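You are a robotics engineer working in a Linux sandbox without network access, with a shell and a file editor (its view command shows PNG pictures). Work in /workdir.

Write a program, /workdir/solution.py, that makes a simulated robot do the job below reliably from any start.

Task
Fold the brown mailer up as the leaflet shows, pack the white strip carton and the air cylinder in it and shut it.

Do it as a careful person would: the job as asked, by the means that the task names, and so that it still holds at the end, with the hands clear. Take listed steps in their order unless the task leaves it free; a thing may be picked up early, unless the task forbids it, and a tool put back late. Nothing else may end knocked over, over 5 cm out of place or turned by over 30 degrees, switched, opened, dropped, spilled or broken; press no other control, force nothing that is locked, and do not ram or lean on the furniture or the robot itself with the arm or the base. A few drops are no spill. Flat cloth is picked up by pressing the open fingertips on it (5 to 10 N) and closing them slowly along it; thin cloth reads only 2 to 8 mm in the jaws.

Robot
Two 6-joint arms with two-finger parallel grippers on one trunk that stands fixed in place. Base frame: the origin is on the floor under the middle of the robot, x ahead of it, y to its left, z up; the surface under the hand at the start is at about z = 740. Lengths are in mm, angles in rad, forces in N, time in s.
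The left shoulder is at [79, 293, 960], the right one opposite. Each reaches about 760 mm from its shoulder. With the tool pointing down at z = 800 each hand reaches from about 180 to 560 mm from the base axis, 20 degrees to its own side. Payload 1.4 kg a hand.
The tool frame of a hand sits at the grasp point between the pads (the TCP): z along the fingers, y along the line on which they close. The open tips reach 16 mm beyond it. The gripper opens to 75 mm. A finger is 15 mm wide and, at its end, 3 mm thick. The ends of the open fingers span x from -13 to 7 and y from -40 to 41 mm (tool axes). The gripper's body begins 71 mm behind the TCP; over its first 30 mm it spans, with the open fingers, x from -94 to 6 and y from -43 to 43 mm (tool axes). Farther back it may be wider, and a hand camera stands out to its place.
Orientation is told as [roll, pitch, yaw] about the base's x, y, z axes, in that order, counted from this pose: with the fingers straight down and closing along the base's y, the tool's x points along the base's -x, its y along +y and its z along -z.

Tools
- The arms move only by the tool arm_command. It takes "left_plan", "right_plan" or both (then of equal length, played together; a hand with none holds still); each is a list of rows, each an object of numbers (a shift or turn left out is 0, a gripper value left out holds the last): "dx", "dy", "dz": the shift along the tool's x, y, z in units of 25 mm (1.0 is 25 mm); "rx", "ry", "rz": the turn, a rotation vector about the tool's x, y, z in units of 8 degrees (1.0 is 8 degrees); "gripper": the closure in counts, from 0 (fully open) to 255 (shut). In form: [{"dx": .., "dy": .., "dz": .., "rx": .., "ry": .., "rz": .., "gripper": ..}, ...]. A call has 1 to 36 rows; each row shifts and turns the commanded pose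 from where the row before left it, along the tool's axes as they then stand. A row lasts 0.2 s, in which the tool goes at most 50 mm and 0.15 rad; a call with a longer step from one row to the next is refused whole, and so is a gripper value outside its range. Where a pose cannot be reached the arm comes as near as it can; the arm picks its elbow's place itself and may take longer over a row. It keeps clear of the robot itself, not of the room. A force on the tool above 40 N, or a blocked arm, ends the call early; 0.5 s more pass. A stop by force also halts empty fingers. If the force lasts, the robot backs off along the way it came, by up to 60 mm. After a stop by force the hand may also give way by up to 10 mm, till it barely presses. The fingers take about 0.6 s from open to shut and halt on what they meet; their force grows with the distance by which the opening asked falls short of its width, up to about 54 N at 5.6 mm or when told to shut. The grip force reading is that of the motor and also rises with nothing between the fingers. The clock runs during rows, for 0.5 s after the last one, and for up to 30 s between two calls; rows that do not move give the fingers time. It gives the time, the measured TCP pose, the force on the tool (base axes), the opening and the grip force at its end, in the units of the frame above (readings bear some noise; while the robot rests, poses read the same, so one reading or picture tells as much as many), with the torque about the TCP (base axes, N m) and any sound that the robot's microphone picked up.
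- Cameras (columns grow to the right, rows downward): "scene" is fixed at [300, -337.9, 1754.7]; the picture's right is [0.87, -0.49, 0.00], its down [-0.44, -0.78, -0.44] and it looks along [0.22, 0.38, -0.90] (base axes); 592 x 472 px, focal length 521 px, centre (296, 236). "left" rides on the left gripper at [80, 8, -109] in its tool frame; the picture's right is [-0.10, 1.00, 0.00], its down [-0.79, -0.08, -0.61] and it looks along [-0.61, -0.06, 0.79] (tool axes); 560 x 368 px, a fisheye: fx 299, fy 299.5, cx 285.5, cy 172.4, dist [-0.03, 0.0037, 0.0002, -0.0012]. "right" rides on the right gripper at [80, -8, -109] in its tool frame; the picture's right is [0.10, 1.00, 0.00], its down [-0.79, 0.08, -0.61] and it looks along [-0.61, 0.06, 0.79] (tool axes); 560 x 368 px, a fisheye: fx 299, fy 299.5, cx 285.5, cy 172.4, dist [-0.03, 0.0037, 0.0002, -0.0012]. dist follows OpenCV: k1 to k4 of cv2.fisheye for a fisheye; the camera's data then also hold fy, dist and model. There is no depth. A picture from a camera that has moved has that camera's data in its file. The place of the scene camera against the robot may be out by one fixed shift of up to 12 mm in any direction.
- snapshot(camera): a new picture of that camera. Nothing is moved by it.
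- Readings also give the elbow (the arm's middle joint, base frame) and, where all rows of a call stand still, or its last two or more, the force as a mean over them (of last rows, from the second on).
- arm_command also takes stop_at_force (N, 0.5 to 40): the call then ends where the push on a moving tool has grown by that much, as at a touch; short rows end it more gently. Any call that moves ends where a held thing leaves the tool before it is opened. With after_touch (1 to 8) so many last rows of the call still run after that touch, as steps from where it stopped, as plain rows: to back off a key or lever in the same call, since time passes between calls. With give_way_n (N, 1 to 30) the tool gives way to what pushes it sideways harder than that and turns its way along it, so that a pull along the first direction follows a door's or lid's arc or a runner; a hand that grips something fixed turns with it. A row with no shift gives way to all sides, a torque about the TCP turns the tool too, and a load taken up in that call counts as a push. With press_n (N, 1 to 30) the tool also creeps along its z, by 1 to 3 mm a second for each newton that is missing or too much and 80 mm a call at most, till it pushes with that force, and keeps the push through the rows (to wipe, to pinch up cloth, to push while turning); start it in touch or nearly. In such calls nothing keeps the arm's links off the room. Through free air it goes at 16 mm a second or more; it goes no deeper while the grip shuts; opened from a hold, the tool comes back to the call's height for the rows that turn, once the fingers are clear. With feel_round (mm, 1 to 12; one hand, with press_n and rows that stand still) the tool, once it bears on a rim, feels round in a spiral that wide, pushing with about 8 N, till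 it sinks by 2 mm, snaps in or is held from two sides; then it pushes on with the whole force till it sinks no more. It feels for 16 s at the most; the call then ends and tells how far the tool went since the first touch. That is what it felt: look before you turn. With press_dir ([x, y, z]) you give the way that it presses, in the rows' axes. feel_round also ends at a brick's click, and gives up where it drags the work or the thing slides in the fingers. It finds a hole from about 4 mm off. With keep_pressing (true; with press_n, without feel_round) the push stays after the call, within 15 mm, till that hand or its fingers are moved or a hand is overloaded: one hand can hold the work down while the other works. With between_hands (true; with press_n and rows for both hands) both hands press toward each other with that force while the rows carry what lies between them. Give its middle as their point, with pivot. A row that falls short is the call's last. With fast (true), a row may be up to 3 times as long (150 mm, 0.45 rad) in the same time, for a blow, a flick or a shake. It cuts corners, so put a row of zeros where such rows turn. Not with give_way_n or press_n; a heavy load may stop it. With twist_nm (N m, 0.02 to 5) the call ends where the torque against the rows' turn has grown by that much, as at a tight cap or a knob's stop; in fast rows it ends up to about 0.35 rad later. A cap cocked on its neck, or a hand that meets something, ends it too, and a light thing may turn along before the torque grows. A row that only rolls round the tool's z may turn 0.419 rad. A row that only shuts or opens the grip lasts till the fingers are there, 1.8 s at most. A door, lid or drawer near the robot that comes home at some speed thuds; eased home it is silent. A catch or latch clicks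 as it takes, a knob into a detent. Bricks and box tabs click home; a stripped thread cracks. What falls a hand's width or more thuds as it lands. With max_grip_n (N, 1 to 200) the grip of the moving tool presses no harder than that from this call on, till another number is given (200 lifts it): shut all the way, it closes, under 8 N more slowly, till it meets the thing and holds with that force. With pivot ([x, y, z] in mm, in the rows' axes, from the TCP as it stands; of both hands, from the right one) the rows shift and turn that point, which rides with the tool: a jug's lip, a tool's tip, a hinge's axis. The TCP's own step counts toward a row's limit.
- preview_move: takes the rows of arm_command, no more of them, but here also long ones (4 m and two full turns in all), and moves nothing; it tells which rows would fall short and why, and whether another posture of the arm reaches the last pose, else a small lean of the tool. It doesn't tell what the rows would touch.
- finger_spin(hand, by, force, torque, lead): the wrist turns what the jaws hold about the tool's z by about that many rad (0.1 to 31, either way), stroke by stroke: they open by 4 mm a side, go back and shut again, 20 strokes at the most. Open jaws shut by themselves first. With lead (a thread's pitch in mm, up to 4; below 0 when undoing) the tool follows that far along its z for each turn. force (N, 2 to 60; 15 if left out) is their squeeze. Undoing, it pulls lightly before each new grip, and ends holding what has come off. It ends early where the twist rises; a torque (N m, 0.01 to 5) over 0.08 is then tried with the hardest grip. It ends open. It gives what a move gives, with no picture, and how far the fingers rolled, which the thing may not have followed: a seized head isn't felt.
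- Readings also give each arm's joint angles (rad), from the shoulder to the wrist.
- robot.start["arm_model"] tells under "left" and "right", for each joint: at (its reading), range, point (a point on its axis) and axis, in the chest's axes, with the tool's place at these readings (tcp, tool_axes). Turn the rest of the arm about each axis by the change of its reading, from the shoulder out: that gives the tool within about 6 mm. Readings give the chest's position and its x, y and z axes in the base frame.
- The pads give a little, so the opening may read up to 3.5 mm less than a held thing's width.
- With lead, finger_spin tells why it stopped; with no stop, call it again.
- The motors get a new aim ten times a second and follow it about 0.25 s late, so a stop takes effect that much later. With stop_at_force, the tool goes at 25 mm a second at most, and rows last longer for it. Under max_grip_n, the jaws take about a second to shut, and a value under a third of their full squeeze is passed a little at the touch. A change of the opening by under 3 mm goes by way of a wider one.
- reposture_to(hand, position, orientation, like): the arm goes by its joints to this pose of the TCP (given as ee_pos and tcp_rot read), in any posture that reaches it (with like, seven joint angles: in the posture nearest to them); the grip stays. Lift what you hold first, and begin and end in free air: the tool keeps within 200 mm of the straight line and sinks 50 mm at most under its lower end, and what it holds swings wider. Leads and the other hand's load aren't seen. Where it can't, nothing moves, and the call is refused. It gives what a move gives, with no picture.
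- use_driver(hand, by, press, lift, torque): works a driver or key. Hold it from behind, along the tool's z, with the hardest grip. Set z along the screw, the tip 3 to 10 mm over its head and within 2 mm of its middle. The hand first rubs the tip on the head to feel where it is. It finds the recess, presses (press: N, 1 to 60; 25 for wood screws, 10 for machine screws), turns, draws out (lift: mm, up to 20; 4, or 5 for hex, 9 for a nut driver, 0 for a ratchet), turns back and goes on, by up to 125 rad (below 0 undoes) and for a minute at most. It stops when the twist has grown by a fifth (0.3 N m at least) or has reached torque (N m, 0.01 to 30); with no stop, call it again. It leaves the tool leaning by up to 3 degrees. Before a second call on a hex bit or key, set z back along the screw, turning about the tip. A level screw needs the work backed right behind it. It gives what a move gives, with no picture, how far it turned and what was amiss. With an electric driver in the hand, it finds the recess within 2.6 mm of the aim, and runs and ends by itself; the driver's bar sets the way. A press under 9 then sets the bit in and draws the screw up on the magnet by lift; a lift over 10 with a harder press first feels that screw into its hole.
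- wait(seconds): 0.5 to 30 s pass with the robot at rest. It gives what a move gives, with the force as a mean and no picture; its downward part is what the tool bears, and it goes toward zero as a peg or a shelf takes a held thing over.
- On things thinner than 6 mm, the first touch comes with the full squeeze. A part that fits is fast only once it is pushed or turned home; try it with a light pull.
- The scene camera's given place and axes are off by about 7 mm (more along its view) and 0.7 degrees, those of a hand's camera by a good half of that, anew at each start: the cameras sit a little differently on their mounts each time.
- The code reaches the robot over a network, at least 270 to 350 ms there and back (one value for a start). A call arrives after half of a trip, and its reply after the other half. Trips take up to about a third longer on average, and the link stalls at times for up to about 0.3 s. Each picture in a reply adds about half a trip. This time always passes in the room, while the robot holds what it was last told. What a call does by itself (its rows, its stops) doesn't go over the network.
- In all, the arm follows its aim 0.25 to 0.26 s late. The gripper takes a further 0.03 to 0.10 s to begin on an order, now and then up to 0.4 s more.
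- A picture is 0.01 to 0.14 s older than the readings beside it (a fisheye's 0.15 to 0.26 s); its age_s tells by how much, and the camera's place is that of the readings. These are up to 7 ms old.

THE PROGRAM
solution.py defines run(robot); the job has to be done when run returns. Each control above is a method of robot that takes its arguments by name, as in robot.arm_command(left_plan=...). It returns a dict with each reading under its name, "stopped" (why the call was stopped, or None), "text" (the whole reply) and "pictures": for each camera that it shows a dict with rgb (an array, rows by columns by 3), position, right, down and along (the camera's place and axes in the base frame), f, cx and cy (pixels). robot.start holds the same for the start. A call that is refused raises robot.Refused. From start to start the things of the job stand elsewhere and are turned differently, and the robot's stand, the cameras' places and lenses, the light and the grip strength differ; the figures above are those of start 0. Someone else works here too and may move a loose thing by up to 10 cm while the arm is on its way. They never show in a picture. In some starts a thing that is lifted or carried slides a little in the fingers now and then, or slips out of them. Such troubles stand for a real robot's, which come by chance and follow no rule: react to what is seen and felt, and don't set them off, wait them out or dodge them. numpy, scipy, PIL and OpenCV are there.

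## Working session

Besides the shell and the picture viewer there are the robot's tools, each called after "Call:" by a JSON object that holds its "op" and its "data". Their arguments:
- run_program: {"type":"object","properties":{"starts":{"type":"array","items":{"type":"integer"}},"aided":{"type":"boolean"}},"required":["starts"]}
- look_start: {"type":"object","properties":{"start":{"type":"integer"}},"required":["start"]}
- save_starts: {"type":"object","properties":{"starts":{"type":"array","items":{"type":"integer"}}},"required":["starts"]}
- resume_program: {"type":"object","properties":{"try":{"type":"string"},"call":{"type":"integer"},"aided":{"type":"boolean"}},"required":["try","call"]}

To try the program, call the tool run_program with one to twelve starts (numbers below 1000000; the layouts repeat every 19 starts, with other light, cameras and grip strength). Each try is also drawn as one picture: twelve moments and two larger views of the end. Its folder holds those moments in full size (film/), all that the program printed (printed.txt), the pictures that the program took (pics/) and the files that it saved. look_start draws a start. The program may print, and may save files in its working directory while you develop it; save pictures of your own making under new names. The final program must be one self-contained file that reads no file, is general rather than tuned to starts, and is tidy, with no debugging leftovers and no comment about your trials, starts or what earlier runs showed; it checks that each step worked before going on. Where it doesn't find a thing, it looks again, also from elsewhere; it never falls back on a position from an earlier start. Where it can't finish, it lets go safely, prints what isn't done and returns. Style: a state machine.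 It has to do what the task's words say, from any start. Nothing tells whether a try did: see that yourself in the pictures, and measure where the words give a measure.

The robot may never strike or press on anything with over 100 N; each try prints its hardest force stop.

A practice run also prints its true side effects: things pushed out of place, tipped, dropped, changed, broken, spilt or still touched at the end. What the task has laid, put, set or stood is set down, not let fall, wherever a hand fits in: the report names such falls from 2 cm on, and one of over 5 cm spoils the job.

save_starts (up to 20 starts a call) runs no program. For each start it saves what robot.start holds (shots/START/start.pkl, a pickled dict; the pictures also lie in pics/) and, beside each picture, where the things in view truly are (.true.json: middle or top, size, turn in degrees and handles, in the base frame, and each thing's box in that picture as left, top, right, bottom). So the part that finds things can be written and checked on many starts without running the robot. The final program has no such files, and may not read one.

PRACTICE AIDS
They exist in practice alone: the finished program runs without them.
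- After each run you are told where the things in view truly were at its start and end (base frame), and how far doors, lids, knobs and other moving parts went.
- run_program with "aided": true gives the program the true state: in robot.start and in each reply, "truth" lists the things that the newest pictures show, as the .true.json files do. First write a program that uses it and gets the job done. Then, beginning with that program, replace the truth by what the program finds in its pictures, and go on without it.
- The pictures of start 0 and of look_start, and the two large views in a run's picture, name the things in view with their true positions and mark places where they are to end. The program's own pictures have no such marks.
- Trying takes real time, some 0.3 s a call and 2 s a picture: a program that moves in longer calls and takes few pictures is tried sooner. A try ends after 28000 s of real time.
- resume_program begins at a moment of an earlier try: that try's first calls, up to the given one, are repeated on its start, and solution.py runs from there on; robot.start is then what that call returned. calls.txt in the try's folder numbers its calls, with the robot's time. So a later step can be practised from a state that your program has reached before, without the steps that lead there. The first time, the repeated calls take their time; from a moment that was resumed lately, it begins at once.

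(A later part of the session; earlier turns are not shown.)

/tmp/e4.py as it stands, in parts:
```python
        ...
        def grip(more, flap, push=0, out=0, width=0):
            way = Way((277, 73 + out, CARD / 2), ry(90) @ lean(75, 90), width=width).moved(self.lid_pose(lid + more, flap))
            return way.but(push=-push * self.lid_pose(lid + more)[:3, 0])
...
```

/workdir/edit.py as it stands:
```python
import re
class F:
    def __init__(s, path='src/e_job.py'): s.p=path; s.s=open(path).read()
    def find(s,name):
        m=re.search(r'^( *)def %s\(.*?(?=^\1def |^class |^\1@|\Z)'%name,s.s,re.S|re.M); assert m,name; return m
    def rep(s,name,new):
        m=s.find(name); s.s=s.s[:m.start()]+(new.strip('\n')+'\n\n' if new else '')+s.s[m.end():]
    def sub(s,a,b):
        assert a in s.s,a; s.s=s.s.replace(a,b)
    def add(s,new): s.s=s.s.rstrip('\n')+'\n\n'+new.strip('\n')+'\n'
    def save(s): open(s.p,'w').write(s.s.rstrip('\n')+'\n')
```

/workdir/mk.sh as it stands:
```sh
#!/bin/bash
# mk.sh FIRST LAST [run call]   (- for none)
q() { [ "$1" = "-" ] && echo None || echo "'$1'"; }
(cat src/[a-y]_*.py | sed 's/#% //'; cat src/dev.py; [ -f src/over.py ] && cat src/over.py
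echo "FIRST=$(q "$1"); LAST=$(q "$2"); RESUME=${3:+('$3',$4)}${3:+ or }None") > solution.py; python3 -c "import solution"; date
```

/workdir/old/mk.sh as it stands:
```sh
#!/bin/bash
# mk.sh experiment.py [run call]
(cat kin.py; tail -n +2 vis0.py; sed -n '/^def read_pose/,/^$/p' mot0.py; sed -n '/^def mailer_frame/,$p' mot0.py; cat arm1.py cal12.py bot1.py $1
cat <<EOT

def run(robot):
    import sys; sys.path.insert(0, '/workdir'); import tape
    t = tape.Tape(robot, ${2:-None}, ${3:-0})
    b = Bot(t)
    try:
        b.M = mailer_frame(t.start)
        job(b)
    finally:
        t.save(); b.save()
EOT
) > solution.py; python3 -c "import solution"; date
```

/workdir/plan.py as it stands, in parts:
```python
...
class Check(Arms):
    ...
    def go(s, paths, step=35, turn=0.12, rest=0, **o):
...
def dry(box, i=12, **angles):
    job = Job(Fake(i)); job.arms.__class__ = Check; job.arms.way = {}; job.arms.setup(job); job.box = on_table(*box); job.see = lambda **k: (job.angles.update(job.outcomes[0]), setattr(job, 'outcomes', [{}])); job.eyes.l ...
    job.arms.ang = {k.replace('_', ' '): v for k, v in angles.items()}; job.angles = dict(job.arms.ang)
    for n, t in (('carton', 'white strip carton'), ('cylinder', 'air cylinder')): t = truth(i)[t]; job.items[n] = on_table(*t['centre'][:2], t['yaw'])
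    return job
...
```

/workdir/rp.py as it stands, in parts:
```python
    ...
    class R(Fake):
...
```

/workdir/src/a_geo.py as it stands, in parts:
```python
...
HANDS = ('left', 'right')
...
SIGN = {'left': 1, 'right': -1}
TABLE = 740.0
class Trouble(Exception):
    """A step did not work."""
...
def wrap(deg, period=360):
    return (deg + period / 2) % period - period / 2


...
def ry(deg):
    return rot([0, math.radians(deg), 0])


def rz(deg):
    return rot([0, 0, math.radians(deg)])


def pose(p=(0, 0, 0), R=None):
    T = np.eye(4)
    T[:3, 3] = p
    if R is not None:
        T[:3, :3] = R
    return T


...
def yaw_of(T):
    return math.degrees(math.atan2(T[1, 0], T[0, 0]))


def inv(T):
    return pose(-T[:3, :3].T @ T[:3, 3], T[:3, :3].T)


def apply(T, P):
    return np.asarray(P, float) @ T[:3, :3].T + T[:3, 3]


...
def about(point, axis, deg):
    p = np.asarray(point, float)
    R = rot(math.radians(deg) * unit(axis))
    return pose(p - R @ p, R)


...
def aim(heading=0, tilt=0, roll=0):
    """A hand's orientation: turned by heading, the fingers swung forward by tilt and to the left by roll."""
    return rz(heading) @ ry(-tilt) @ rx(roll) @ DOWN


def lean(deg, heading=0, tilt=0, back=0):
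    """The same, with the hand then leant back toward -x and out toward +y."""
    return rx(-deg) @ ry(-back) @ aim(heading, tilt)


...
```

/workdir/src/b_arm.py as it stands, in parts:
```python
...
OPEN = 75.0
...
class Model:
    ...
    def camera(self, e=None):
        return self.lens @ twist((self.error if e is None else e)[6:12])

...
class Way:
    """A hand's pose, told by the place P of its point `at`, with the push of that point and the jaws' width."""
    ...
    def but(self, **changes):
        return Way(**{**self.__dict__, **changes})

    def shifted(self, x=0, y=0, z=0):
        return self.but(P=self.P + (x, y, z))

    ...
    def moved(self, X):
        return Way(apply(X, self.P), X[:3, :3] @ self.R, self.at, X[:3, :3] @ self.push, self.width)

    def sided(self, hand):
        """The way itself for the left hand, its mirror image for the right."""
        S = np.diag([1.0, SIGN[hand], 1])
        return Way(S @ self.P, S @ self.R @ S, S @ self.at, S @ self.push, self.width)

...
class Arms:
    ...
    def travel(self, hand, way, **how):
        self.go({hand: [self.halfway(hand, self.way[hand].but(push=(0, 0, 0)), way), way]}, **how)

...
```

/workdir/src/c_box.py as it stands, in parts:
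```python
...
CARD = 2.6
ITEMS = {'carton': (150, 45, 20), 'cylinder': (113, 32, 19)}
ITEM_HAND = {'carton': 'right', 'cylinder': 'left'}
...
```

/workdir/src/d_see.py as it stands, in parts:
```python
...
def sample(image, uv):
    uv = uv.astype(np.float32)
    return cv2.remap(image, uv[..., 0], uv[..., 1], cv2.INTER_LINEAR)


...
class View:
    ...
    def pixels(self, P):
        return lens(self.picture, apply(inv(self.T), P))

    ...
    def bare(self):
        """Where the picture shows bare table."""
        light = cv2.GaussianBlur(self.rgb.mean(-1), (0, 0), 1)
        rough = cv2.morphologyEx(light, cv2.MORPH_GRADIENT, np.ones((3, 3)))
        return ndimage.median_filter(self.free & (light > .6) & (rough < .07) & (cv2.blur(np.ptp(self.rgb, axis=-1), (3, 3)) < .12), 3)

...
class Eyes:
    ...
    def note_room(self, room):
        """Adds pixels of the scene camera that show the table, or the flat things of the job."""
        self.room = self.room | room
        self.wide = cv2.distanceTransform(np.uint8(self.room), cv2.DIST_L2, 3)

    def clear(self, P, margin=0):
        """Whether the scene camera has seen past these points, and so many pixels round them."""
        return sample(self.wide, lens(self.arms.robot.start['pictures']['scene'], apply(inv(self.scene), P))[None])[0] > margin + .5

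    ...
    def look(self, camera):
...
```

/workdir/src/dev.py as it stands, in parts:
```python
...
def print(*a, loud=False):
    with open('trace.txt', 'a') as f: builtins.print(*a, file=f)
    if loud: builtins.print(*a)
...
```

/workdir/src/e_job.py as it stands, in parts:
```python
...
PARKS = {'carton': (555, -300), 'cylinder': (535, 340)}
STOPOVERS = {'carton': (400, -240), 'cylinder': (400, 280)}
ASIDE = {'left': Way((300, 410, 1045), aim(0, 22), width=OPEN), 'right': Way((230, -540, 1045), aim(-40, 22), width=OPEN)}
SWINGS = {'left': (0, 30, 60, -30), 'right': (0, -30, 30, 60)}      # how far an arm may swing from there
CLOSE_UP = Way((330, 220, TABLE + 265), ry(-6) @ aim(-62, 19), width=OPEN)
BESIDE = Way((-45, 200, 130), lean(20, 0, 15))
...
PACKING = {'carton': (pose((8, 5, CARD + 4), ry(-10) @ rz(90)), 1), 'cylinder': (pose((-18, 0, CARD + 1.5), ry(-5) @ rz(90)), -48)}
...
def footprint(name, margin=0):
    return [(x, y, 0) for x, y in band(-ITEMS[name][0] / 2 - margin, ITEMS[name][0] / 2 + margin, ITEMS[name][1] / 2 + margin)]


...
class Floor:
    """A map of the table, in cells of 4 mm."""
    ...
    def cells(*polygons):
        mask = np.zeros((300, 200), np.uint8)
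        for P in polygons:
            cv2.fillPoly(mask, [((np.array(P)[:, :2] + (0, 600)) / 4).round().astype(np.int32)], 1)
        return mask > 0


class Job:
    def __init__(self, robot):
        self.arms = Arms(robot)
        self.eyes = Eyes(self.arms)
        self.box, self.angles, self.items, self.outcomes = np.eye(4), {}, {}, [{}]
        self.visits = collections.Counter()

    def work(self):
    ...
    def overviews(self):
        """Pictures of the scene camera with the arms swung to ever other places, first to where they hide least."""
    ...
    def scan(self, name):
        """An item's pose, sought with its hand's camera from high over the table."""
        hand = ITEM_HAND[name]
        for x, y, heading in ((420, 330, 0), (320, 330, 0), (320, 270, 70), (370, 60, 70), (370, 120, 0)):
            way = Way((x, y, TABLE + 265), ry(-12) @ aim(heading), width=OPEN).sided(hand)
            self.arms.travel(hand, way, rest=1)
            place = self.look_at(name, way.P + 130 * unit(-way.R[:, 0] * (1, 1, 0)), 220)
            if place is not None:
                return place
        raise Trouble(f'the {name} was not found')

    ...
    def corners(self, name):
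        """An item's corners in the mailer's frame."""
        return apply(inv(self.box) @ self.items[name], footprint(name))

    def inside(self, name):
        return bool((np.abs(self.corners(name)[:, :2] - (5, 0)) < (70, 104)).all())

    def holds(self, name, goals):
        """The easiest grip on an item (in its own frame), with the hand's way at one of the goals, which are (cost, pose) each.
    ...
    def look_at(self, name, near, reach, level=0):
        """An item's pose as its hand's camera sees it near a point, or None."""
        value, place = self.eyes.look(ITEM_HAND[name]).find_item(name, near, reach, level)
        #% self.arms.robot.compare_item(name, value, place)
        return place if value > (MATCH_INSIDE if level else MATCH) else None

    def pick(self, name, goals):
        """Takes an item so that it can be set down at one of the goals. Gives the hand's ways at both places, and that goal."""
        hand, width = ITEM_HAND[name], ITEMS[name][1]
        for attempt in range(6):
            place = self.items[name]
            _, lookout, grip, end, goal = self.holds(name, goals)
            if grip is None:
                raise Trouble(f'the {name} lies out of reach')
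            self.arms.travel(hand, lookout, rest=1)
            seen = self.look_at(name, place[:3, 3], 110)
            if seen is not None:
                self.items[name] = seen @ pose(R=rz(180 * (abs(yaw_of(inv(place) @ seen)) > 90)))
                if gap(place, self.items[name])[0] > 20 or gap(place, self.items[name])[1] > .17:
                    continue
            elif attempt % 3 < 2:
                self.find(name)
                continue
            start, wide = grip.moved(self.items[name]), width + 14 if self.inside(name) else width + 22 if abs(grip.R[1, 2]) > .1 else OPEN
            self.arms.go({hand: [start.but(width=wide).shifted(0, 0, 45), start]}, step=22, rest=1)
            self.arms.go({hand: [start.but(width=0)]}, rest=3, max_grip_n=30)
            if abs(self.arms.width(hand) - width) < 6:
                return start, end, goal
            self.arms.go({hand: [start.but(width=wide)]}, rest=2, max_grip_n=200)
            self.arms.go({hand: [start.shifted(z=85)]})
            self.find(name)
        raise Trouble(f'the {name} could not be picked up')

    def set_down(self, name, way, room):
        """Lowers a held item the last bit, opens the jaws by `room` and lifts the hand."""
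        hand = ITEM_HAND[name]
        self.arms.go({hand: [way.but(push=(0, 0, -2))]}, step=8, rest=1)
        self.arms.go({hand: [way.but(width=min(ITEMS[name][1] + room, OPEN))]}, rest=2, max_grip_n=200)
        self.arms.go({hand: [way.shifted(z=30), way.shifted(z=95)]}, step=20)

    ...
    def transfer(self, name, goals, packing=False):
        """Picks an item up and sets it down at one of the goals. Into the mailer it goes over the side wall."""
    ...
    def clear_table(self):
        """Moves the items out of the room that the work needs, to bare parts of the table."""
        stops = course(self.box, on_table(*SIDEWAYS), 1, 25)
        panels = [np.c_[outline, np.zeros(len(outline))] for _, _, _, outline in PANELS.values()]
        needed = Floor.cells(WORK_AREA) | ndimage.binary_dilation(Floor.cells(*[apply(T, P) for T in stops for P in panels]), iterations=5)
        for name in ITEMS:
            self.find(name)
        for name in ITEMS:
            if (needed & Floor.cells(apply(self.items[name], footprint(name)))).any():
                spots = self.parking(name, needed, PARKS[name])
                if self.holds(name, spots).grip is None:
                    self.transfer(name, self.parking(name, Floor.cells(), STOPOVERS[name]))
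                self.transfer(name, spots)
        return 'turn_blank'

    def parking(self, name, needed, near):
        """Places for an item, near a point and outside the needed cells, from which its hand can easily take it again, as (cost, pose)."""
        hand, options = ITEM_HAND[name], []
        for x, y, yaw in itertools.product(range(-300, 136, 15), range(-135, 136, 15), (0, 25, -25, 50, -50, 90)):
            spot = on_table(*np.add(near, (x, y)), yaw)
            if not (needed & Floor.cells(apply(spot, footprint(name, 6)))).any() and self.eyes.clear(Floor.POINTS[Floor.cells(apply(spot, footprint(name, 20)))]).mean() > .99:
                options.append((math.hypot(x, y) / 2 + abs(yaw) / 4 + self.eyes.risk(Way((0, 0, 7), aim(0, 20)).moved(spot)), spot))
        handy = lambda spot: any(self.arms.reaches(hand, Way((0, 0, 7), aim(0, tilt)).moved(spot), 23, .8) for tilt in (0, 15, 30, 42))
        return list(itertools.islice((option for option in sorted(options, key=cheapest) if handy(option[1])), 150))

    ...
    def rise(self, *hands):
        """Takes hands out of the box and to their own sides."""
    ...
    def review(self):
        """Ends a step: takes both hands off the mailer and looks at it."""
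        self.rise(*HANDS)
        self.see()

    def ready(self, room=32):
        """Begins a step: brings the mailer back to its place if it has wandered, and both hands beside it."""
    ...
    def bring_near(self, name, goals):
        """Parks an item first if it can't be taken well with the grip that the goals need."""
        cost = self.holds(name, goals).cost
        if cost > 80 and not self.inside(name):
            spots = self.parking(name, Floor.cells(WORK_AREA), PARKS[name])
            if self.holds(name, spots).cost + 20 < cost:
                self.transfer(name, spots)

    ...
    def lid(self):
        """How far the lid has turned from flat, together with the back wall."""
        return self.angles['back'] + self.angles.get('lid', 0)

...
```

View /workdir/pics/m.png

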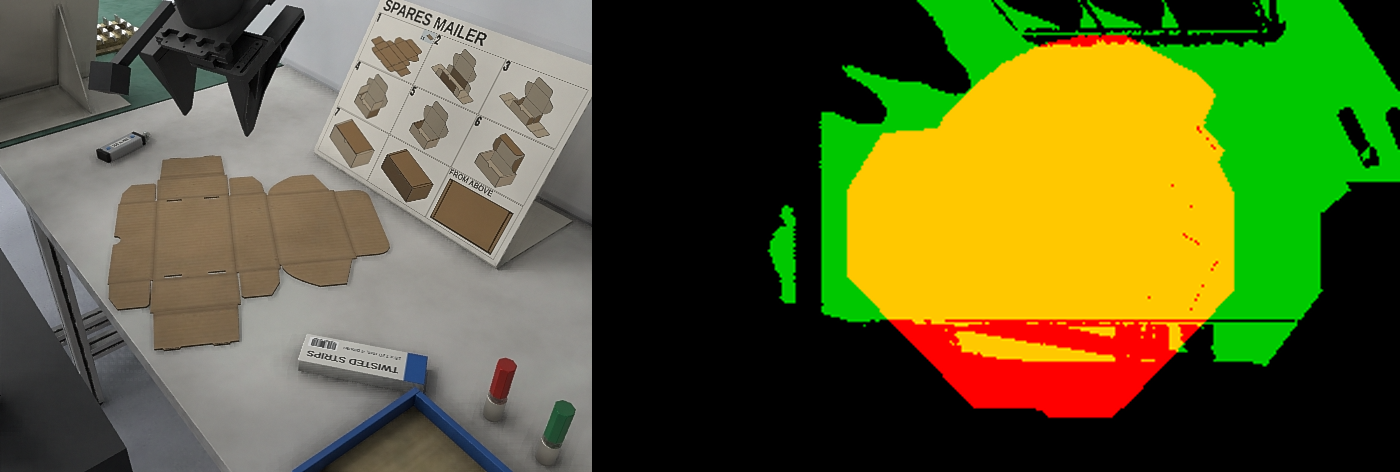

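```bash
cd /workdir && python3 - <<'E'
from edit import F
f=F()
f.sub("""        self.visits = collections.Counter()
""","""        self.visits, self.bare = collections.Counter(), Floor.cells()
""")
f.sub("""STOPOVERS = {'carton': (400, -240), 'cylinder': (400, 280)}
""","""STOPOVERS = {'carton': (400, -240), 'cylinder': (400, 280)}
SCANS = [Way((x, y, TABLE + 265), ry(-12) @ aim(heading), width=OPEN)
         for x, y, heading in ((420, 330, 0), (320, 330, 0), (320, 270, 70), (370, 60, 70), (370, 120, 0))]
""")
f.sub("""        for x, y, heading in ((420, 330, 0), (320, 330, 0), (320, 270, 70), (370, 60, 70), (370, 120, 0)):
            way = Way((x, y, TABLE + 265), ry(-12) @ aim(heading), width=OPEN).sided(hand)
""","""        for way in (way.sided(hand) for way in SCANS):
""")
f.sub("""                spots = self.parking(name, needed, PARKS[name])
                if self.holds(name, spots).grip is None:
""","""                spots = self.find_room(name, needed)
                if self.holds(name, spots).grip is None:
""")
f.sub("""    def parking(self, name, needed, near):
""","""    def find_room(self, name, needed):
        \"\"\"Parking places for an item. If few have been seen, looks for more with the arms elsewhere and with the hand's camera.\"\"\"
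        hand, spots = ITEM_HAND[name], self.parking(name, needed, PARKS[name])
        if len(spots) < 20:
            for view in self.overviews():
                self.eyes.note_room(view.bare())
            for way in SCANS[:2]:
                self.arms.travel(hand, way.sided(hand), rest=1)
                view = self.eyes.look(hand)
                self.bare |= sample(np.uint8(view.bare()), view.pixels(Floor.POINTS)) > 0
            spots = self.parking(name, needed, PARKS[name])
        if not spots:
            raise Trouble(f'there is no room for the {name}')
        return spots

    def parking(self, name, needed, near):
""")
f.sub("""            if not (needed & Floor.cells(apply(spot, footprint(name, 6)))).any() and self.eyes.clear(Floor.POINTS[Floor.cells(apply(spot, footprint(name, 20)))]).mean() > .99:
""","""            close, around = (Floor.cells(apply(spot, footprint(name, margin))) for margin in (6, 20))
            if not (needed & close).any() and (self.eyes.clear(Floor.POINTS[around]) | self.bare[around]).mean() > .99:
""")
f.sub("""width + 14 if self.inside(name) else width + 22 if abs(grip.R[1, 2]) > .1 else OPEN""","""width + 22 if abs(grip.R[1, 2]) > .1 else OPEN""")
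f.sub("""        if cost > 80 and not self.inside(name):
""","""        if cost > 80:
""")
f.rep('pack','''
    def finger(self, hand, x, y, z, width=0):
        """A hand in or over the open mailer, closing from front to back, with its wrist clear of the lid."""
        return Way((x, SIGN[hand] * y, z), lean(0, -90, 0, 8), width=width).sided(hand).moved(self.box)

    def shift(self, name):
        """Takes an item that lies in the mailer, lifts it a little and sets it down at its place."""
        hand, width, place = ITEM_HAND[name], ITEMS[name][1], inv(self.box) @ self.items[name]
        turn = about(self.items[name][:3, 3], (0, 0, 1), wrap(yaw_of(place) - 90, 180))
        start = self.finger(hand, *place[:2, 3], 10, width + 14).moved(turn)
        end = self.finger(hand, *PACKING[name][0][:2, 3], 11, None)
        self.arms.travel(hand, start.shifted(z=90))
        self.arms.go({hand: [start]}, step=15, rest=1)
        self.arms.go({hand: [start.but(width=0)]}, rest=3, max_grip_n=30)
        if abs(self.arms.width(hand) - width) < 6:
            self.arms.go({hand: [start.but(width=None).shifted(z=14), end.shifted(z=13)]}, step=8)
            self.items[name] = self.box @ PACKING[name][0]
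            self.set_down(name, end, 8)
        else:
            self.set_down(name, start, 14)

    def push_back(self, name):
        """Spreads the jaws between the front wall and the item, which slides it to the back wall."""
        hand, x = ITEM_HAND[name], self.corners(name)[:, 0].min() - 15
        at = lambda x, z, width=0: self.finger(hand, x, 0, z, width)
        self.arms.travel(hand, at(x, 95))
        self.arms.go({hand: [at(x, 12)]}, step=20)
        self.arms.go({hand: [at(-25, 12, 14), at(-20, 12, 29), at(-15, 12, 44)]}, step=3, rest=2)
        self.arms.go({hand: [at(-16, 13, 26), at(-16, 20), at(-12, 95)]}, step=25)
        self.items[name] = self.box @ pose((32, 0, 0), rz(90))

    def pack(self, name):
        """Sets an item down in the mailer, clear of where the wings come down. The carton comes first and goes to the back."""
        hand, (place, front) = ITEM_HAND[name], PACKING[name]
        x, y, _ = self.corners(name).T
        if self.inside(name) and x.min() > front:
            return 'pack cylinder' if name == 'carton' else 'wing left'
        self.ready()
        if not self.inside(name):
            goals = [(0, self.box @ place)]
            self.bring_near(name, goals)
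            self.transfer(name, goals, packing=True)
        elif name == 'carton' and x.min() > -35 and abs(y.mean() - place[1, 3]) < 12:
            self.push_back(name)
        else:
            self.shift(name)
        self.arms.travel(hand, self.finger(hand, -10, 45 * SIGN[hand], 110, OPEN), rest=1)
        seen = self.look_at(name, self.items[name][:3, 3], 60, CARD)
        self.arms.go({hand: [self.finger(hand, -40, 170 * SIGN[hand], 120)]})
        self.review()
        if seen is None:
            self.find(name)
        else:
            self.items[name] = seen
        return f'pack {name}'
''')
f.save()
E
grep -n "def about" -A6 src/a_geo.py; grep -n "def wrap" -A3 src/a_geo.py; grep -n "def lean" -A8 src/a_geo.py; ./mk.sh - -
cat > p4.py <<'E'
from rp import *
import plan
A={'front':84,'back':84,'lid':6,**{f'{h} {p}':a for h in HANDS for p,a in (('outer',90),('top',80),('inner',100),('front ear',90),('back ear',90))}}
for name,x,y,yaw in (('carton',3,-16,90),('carton',10,18,95),('carton',-15,0,85),('cylinder',-34,10,90),('cylinder',-25,-30,100)):
  for bx in (362,405):
    j=dry((bx,10,0)); j.angles=dict(A); j.arms.ang=dict(A); j.arms.quiet=True; j.rise(*HANDS); j.arms.quiet=False; j.arms.obs=[]
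    j.arms.fake_width={'right':45,'left':32}; j.items[name]=j.box@pose((x,y,0),rz(yaw)); j.look_at=lambda name,*a,**k: j.items[name]
    print('#',name,x,y,yaw,bx); j.pack(name)
    if name=='carton' and x==3: j.pack(name)
E
python3 p4.py | cut -c1-150
```

```text
105:def about(point, axis, deg):
106-    p = np.asarray(point, float)
107-    R = rot(math.radians(deg) * unit(axis))
108-    return pose(p - R @ p, R)
109-
110-
111-def blend(A, B, s):
44:def wrap(deg, period=360):
45-    return (deg + period / 2) % period - period / 2
46-
47-
124:def lean(deg, heading=0, tilt=0, back=0):
125-    """The same, with the hand then leant back toward -x and out toward +y."""
126-    return rx(-deg) @ ry(-back) @ aim(heading, tilt)
127-
128-
129-def lens(picture, P):
130-    """Pixels of points given in the camera's own axes."""
131-    x, y, z = P[..., 0], P[..., 1], P[..., 2]
132-    if picture.get('model') == 'fisheye':
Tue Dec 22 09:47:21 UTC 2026
# carton 3 -16 90 362
 1   7.2 shift:6      r-box=-4(finger-/flap)
 2   9.5 shift:7      r-box=3(yawmotor/flap)
 3  11.2 shift:8      r-box=3(yawmotor/flap)
 4  13.1 shift:10     hands=21(finger-/yawmotor) r-box=2(yawmotor/flap)
 5  14.6 set_down:3   hands=22(finger-/yawmotor) r-box=5(finger+/left inner)
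 6  16.1 set_down:4   hands=24(finger-/yawmotor) r-box=4(finger+/left inner)
 7  18.2 set_down:5   hands=20(finger-/yawmotor)
12  31.1 push_back:5  hands=21(finger-/yawmotor) r-box=5(finger+/front)
13  33.6 push_back:6  hands=21(finger-/yawmotor) r-box=-5(finger+/front)
14  35.7 push_back:7  hands=22(finger-/yawmotor) r-box=4(finger+/front)
# carton 3 -16 90 405
 1   7.2 shift:6      r-box=-4(finger-/flap)
 2   9.5 shift:7      r-box=-1(yawmotor/flap)
 3  11.2 shift:8      r-box=-1(yawmotor/flap)
 4  13.1 shift:10     r-box=-1(yawmotor/flap)
 5  14.6 set_down:3   r-box=3(yawmotor/flap)
 6  16.1 set_down:4   r-box=3(yawmotor/flap)
 7  18.2 set_down:5   hands=24(finger-/yawmotor) r-box=3(yawmotor/flap)
12  31.1 push_back:5  hands=23(finger-/yawmotor) r-box=5(finger+/front)
13  33.6 push_back:6  hands=24(finger-/yawmotor) r-box=-5(finger+/front)
14  35.7 push_back:7  hands=23(finger-/yawmotor) r-box=4(finger+/front)
# carton 10 18 95 362
 1   7.6 shift:6      r-box=-2(finger-/flap)
 2   9.9 shift:7      hands=13(finger-/yawmotor) r-box=-2(finger+/left inner)
 3  11.6 shift:8      hands=16(finger-/yawmotor) r-box=-1(finger+/left top)
 4  13.3 shift:10     hands=14(finger-/yawmotor) r-box=4(finger+/left top)
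 5  14.8 set_down:3   hands=22(finger-/yawmotor) r-box=5(finger+/left inner)
 6  16.3 set_down:4   hands=24(finger-/yawmotor) r-box=4(finger+/left inner)
 7  18.4 set_down:5   hands=20(finger-/yawmotor)
# carton 10 18 95 405
 1   7.6 shift:6      r-box=-2(finger-/flap)
 2   9.9 shift:7      hands=16(finger-/yawmotor) r-box=-2(finger+/left inner)
 3  11.6 shift:8      hands=20(finger-/yawmotor) r-box=-1(finger+/left top)
 4  13.3 shift:10     hands=18(finger-/yawmotor) r-box=3(yawmotor/flap)
 5  14.8 set_down:3   r-box=3(yawmotor/flap)
 6  16.3 set_down:4   r-box=3(yawmotor/flap)
 7  18.4 set_down:5   hands=24(finger-/yawmotor) r-box=3(yawmotor/flap)
# carton -15 0 85 362
 1   7.2 shift:6      r-box=1(finger-/flap)
 2   9.5 shift:7      hands=20(finger-/yawmotor) r-box=-10(finger+/front)
 3  11.2 shift:8      hands=22(finger-/yawmotor)
 4  13.1 shift:10     hands=21(finger-/yawmotor)
 5  14.6 set_down:3   hands=22(finger-/yawmotor) r-box=5(finger+/left inner)
 6  16.1 set_down:4   hands=24(finger-/yawmotor) r-box=4(finger+/left inner)
 7  18.2 set_down:5   hands=20(finger-/yawmotor)
# carton -15 0 85 405
 1   7.2 shift:6      r-box=1(finger-/flap)
 2   9.5 shift:7      hands=23(finger-/yawmotor) r-box=-10(finger+/front)
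 3  11.2 shift:8      hands=23(finger-/yawmotor)
 4  13.1 shift:10     hands=23(finger-/yawmotor) r-box=3(yawmotor/flap)
 5  14.6 set_down:3   r-box=3(yawmotor/flap)
 6  16.1 set_down:4   r-box=3(yawmotor/flap)
 7  18.2 set_down:5   hands=24(finger-/yawmotor) r-box=3(yawmotor/flap)
# cylinder -34 10 90 362
 2   9.5 shift:7      l-box=-4(finger-/front)
 3  11.2 shift:8      l-box=0(finger-/front)
 4  13.1 shift:10     hands=21(yawmotor/finger+) l-box=3(finger-/front)
 5  14.6 set_down:3   hands=23(yawmotor/finger+)
 6  16.1 set_down:4   hands=24(yawmotor/finger+) l-box=-4(finger-/front)
 7  18.2 set_down:5   hands=21(yawmotor/finger+) l-box=3(finger-/front)
# cylinder -34 10 90 405
 2   9.5 shift:7      l-box=-4(finger-/front)
 3  11.2 shift:8      l-box=0(finger-/front)
 4  13.1 shift:10     l-box=3(finger-/front)
 6  16.1 set_down:4   l-box=-4(finger-/front)
 7  18.2 set_down:5   l-box=3(finger-/front)
# cylinder -25 -30 100 362
 1   7.2 shift:6      hands=18(yawmotor/finger+)
 2   9.5 shift:7      hands=-5(yawmotor/finger+) l-box=-11(finger-/front) cmd=-5(yawmotor/finger+)
 3  11.2 shift:8      hands=-4(yawmotor/finger+) l-box=-9(finger-/right top) cmd=-4(yawmotor/finger+)
 4  13.3 shift:10     hands=-5(yawmotor/finger+) l-box=-5(finger-/right top) cmd=-5(yawmotor/finger+)
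 5  14.8 set_down:3   hands=23(yawmotor/finger+)
 6  16.3 set_down:4   hands=24(yawmotor/finger+) l-box=-4(finger-/front)
 7  18.4 set_down:5   hands=21(yawmotor/finger+) l-box=3(finger-/front)
# cylinder -25 -30 100 405
 1   7.2 shift:6      hands=16(yawmotor/finger+)
 2   9.5 shift:7      hands=-2(yawmotor/finger+) l-box=-11(finger-/front) cmd=-2(yawmotor/finger+)
 3  11.2 shift:8      hands=-1(yawmotor/finger+) l-box=-9(finger-/right top) cmd=-1(yawmotor/finger+)
 4  13.3 shift:10     hands=-2(yawmotor/finger+) l-box=-5(finger-/right top) cmd=-2(yawmotor/finger+)
 6  16.3 set_down:4   l-box=-4(finger-/front)
 7  18.4 set_down:5   l-box=3(finger-/front)
```

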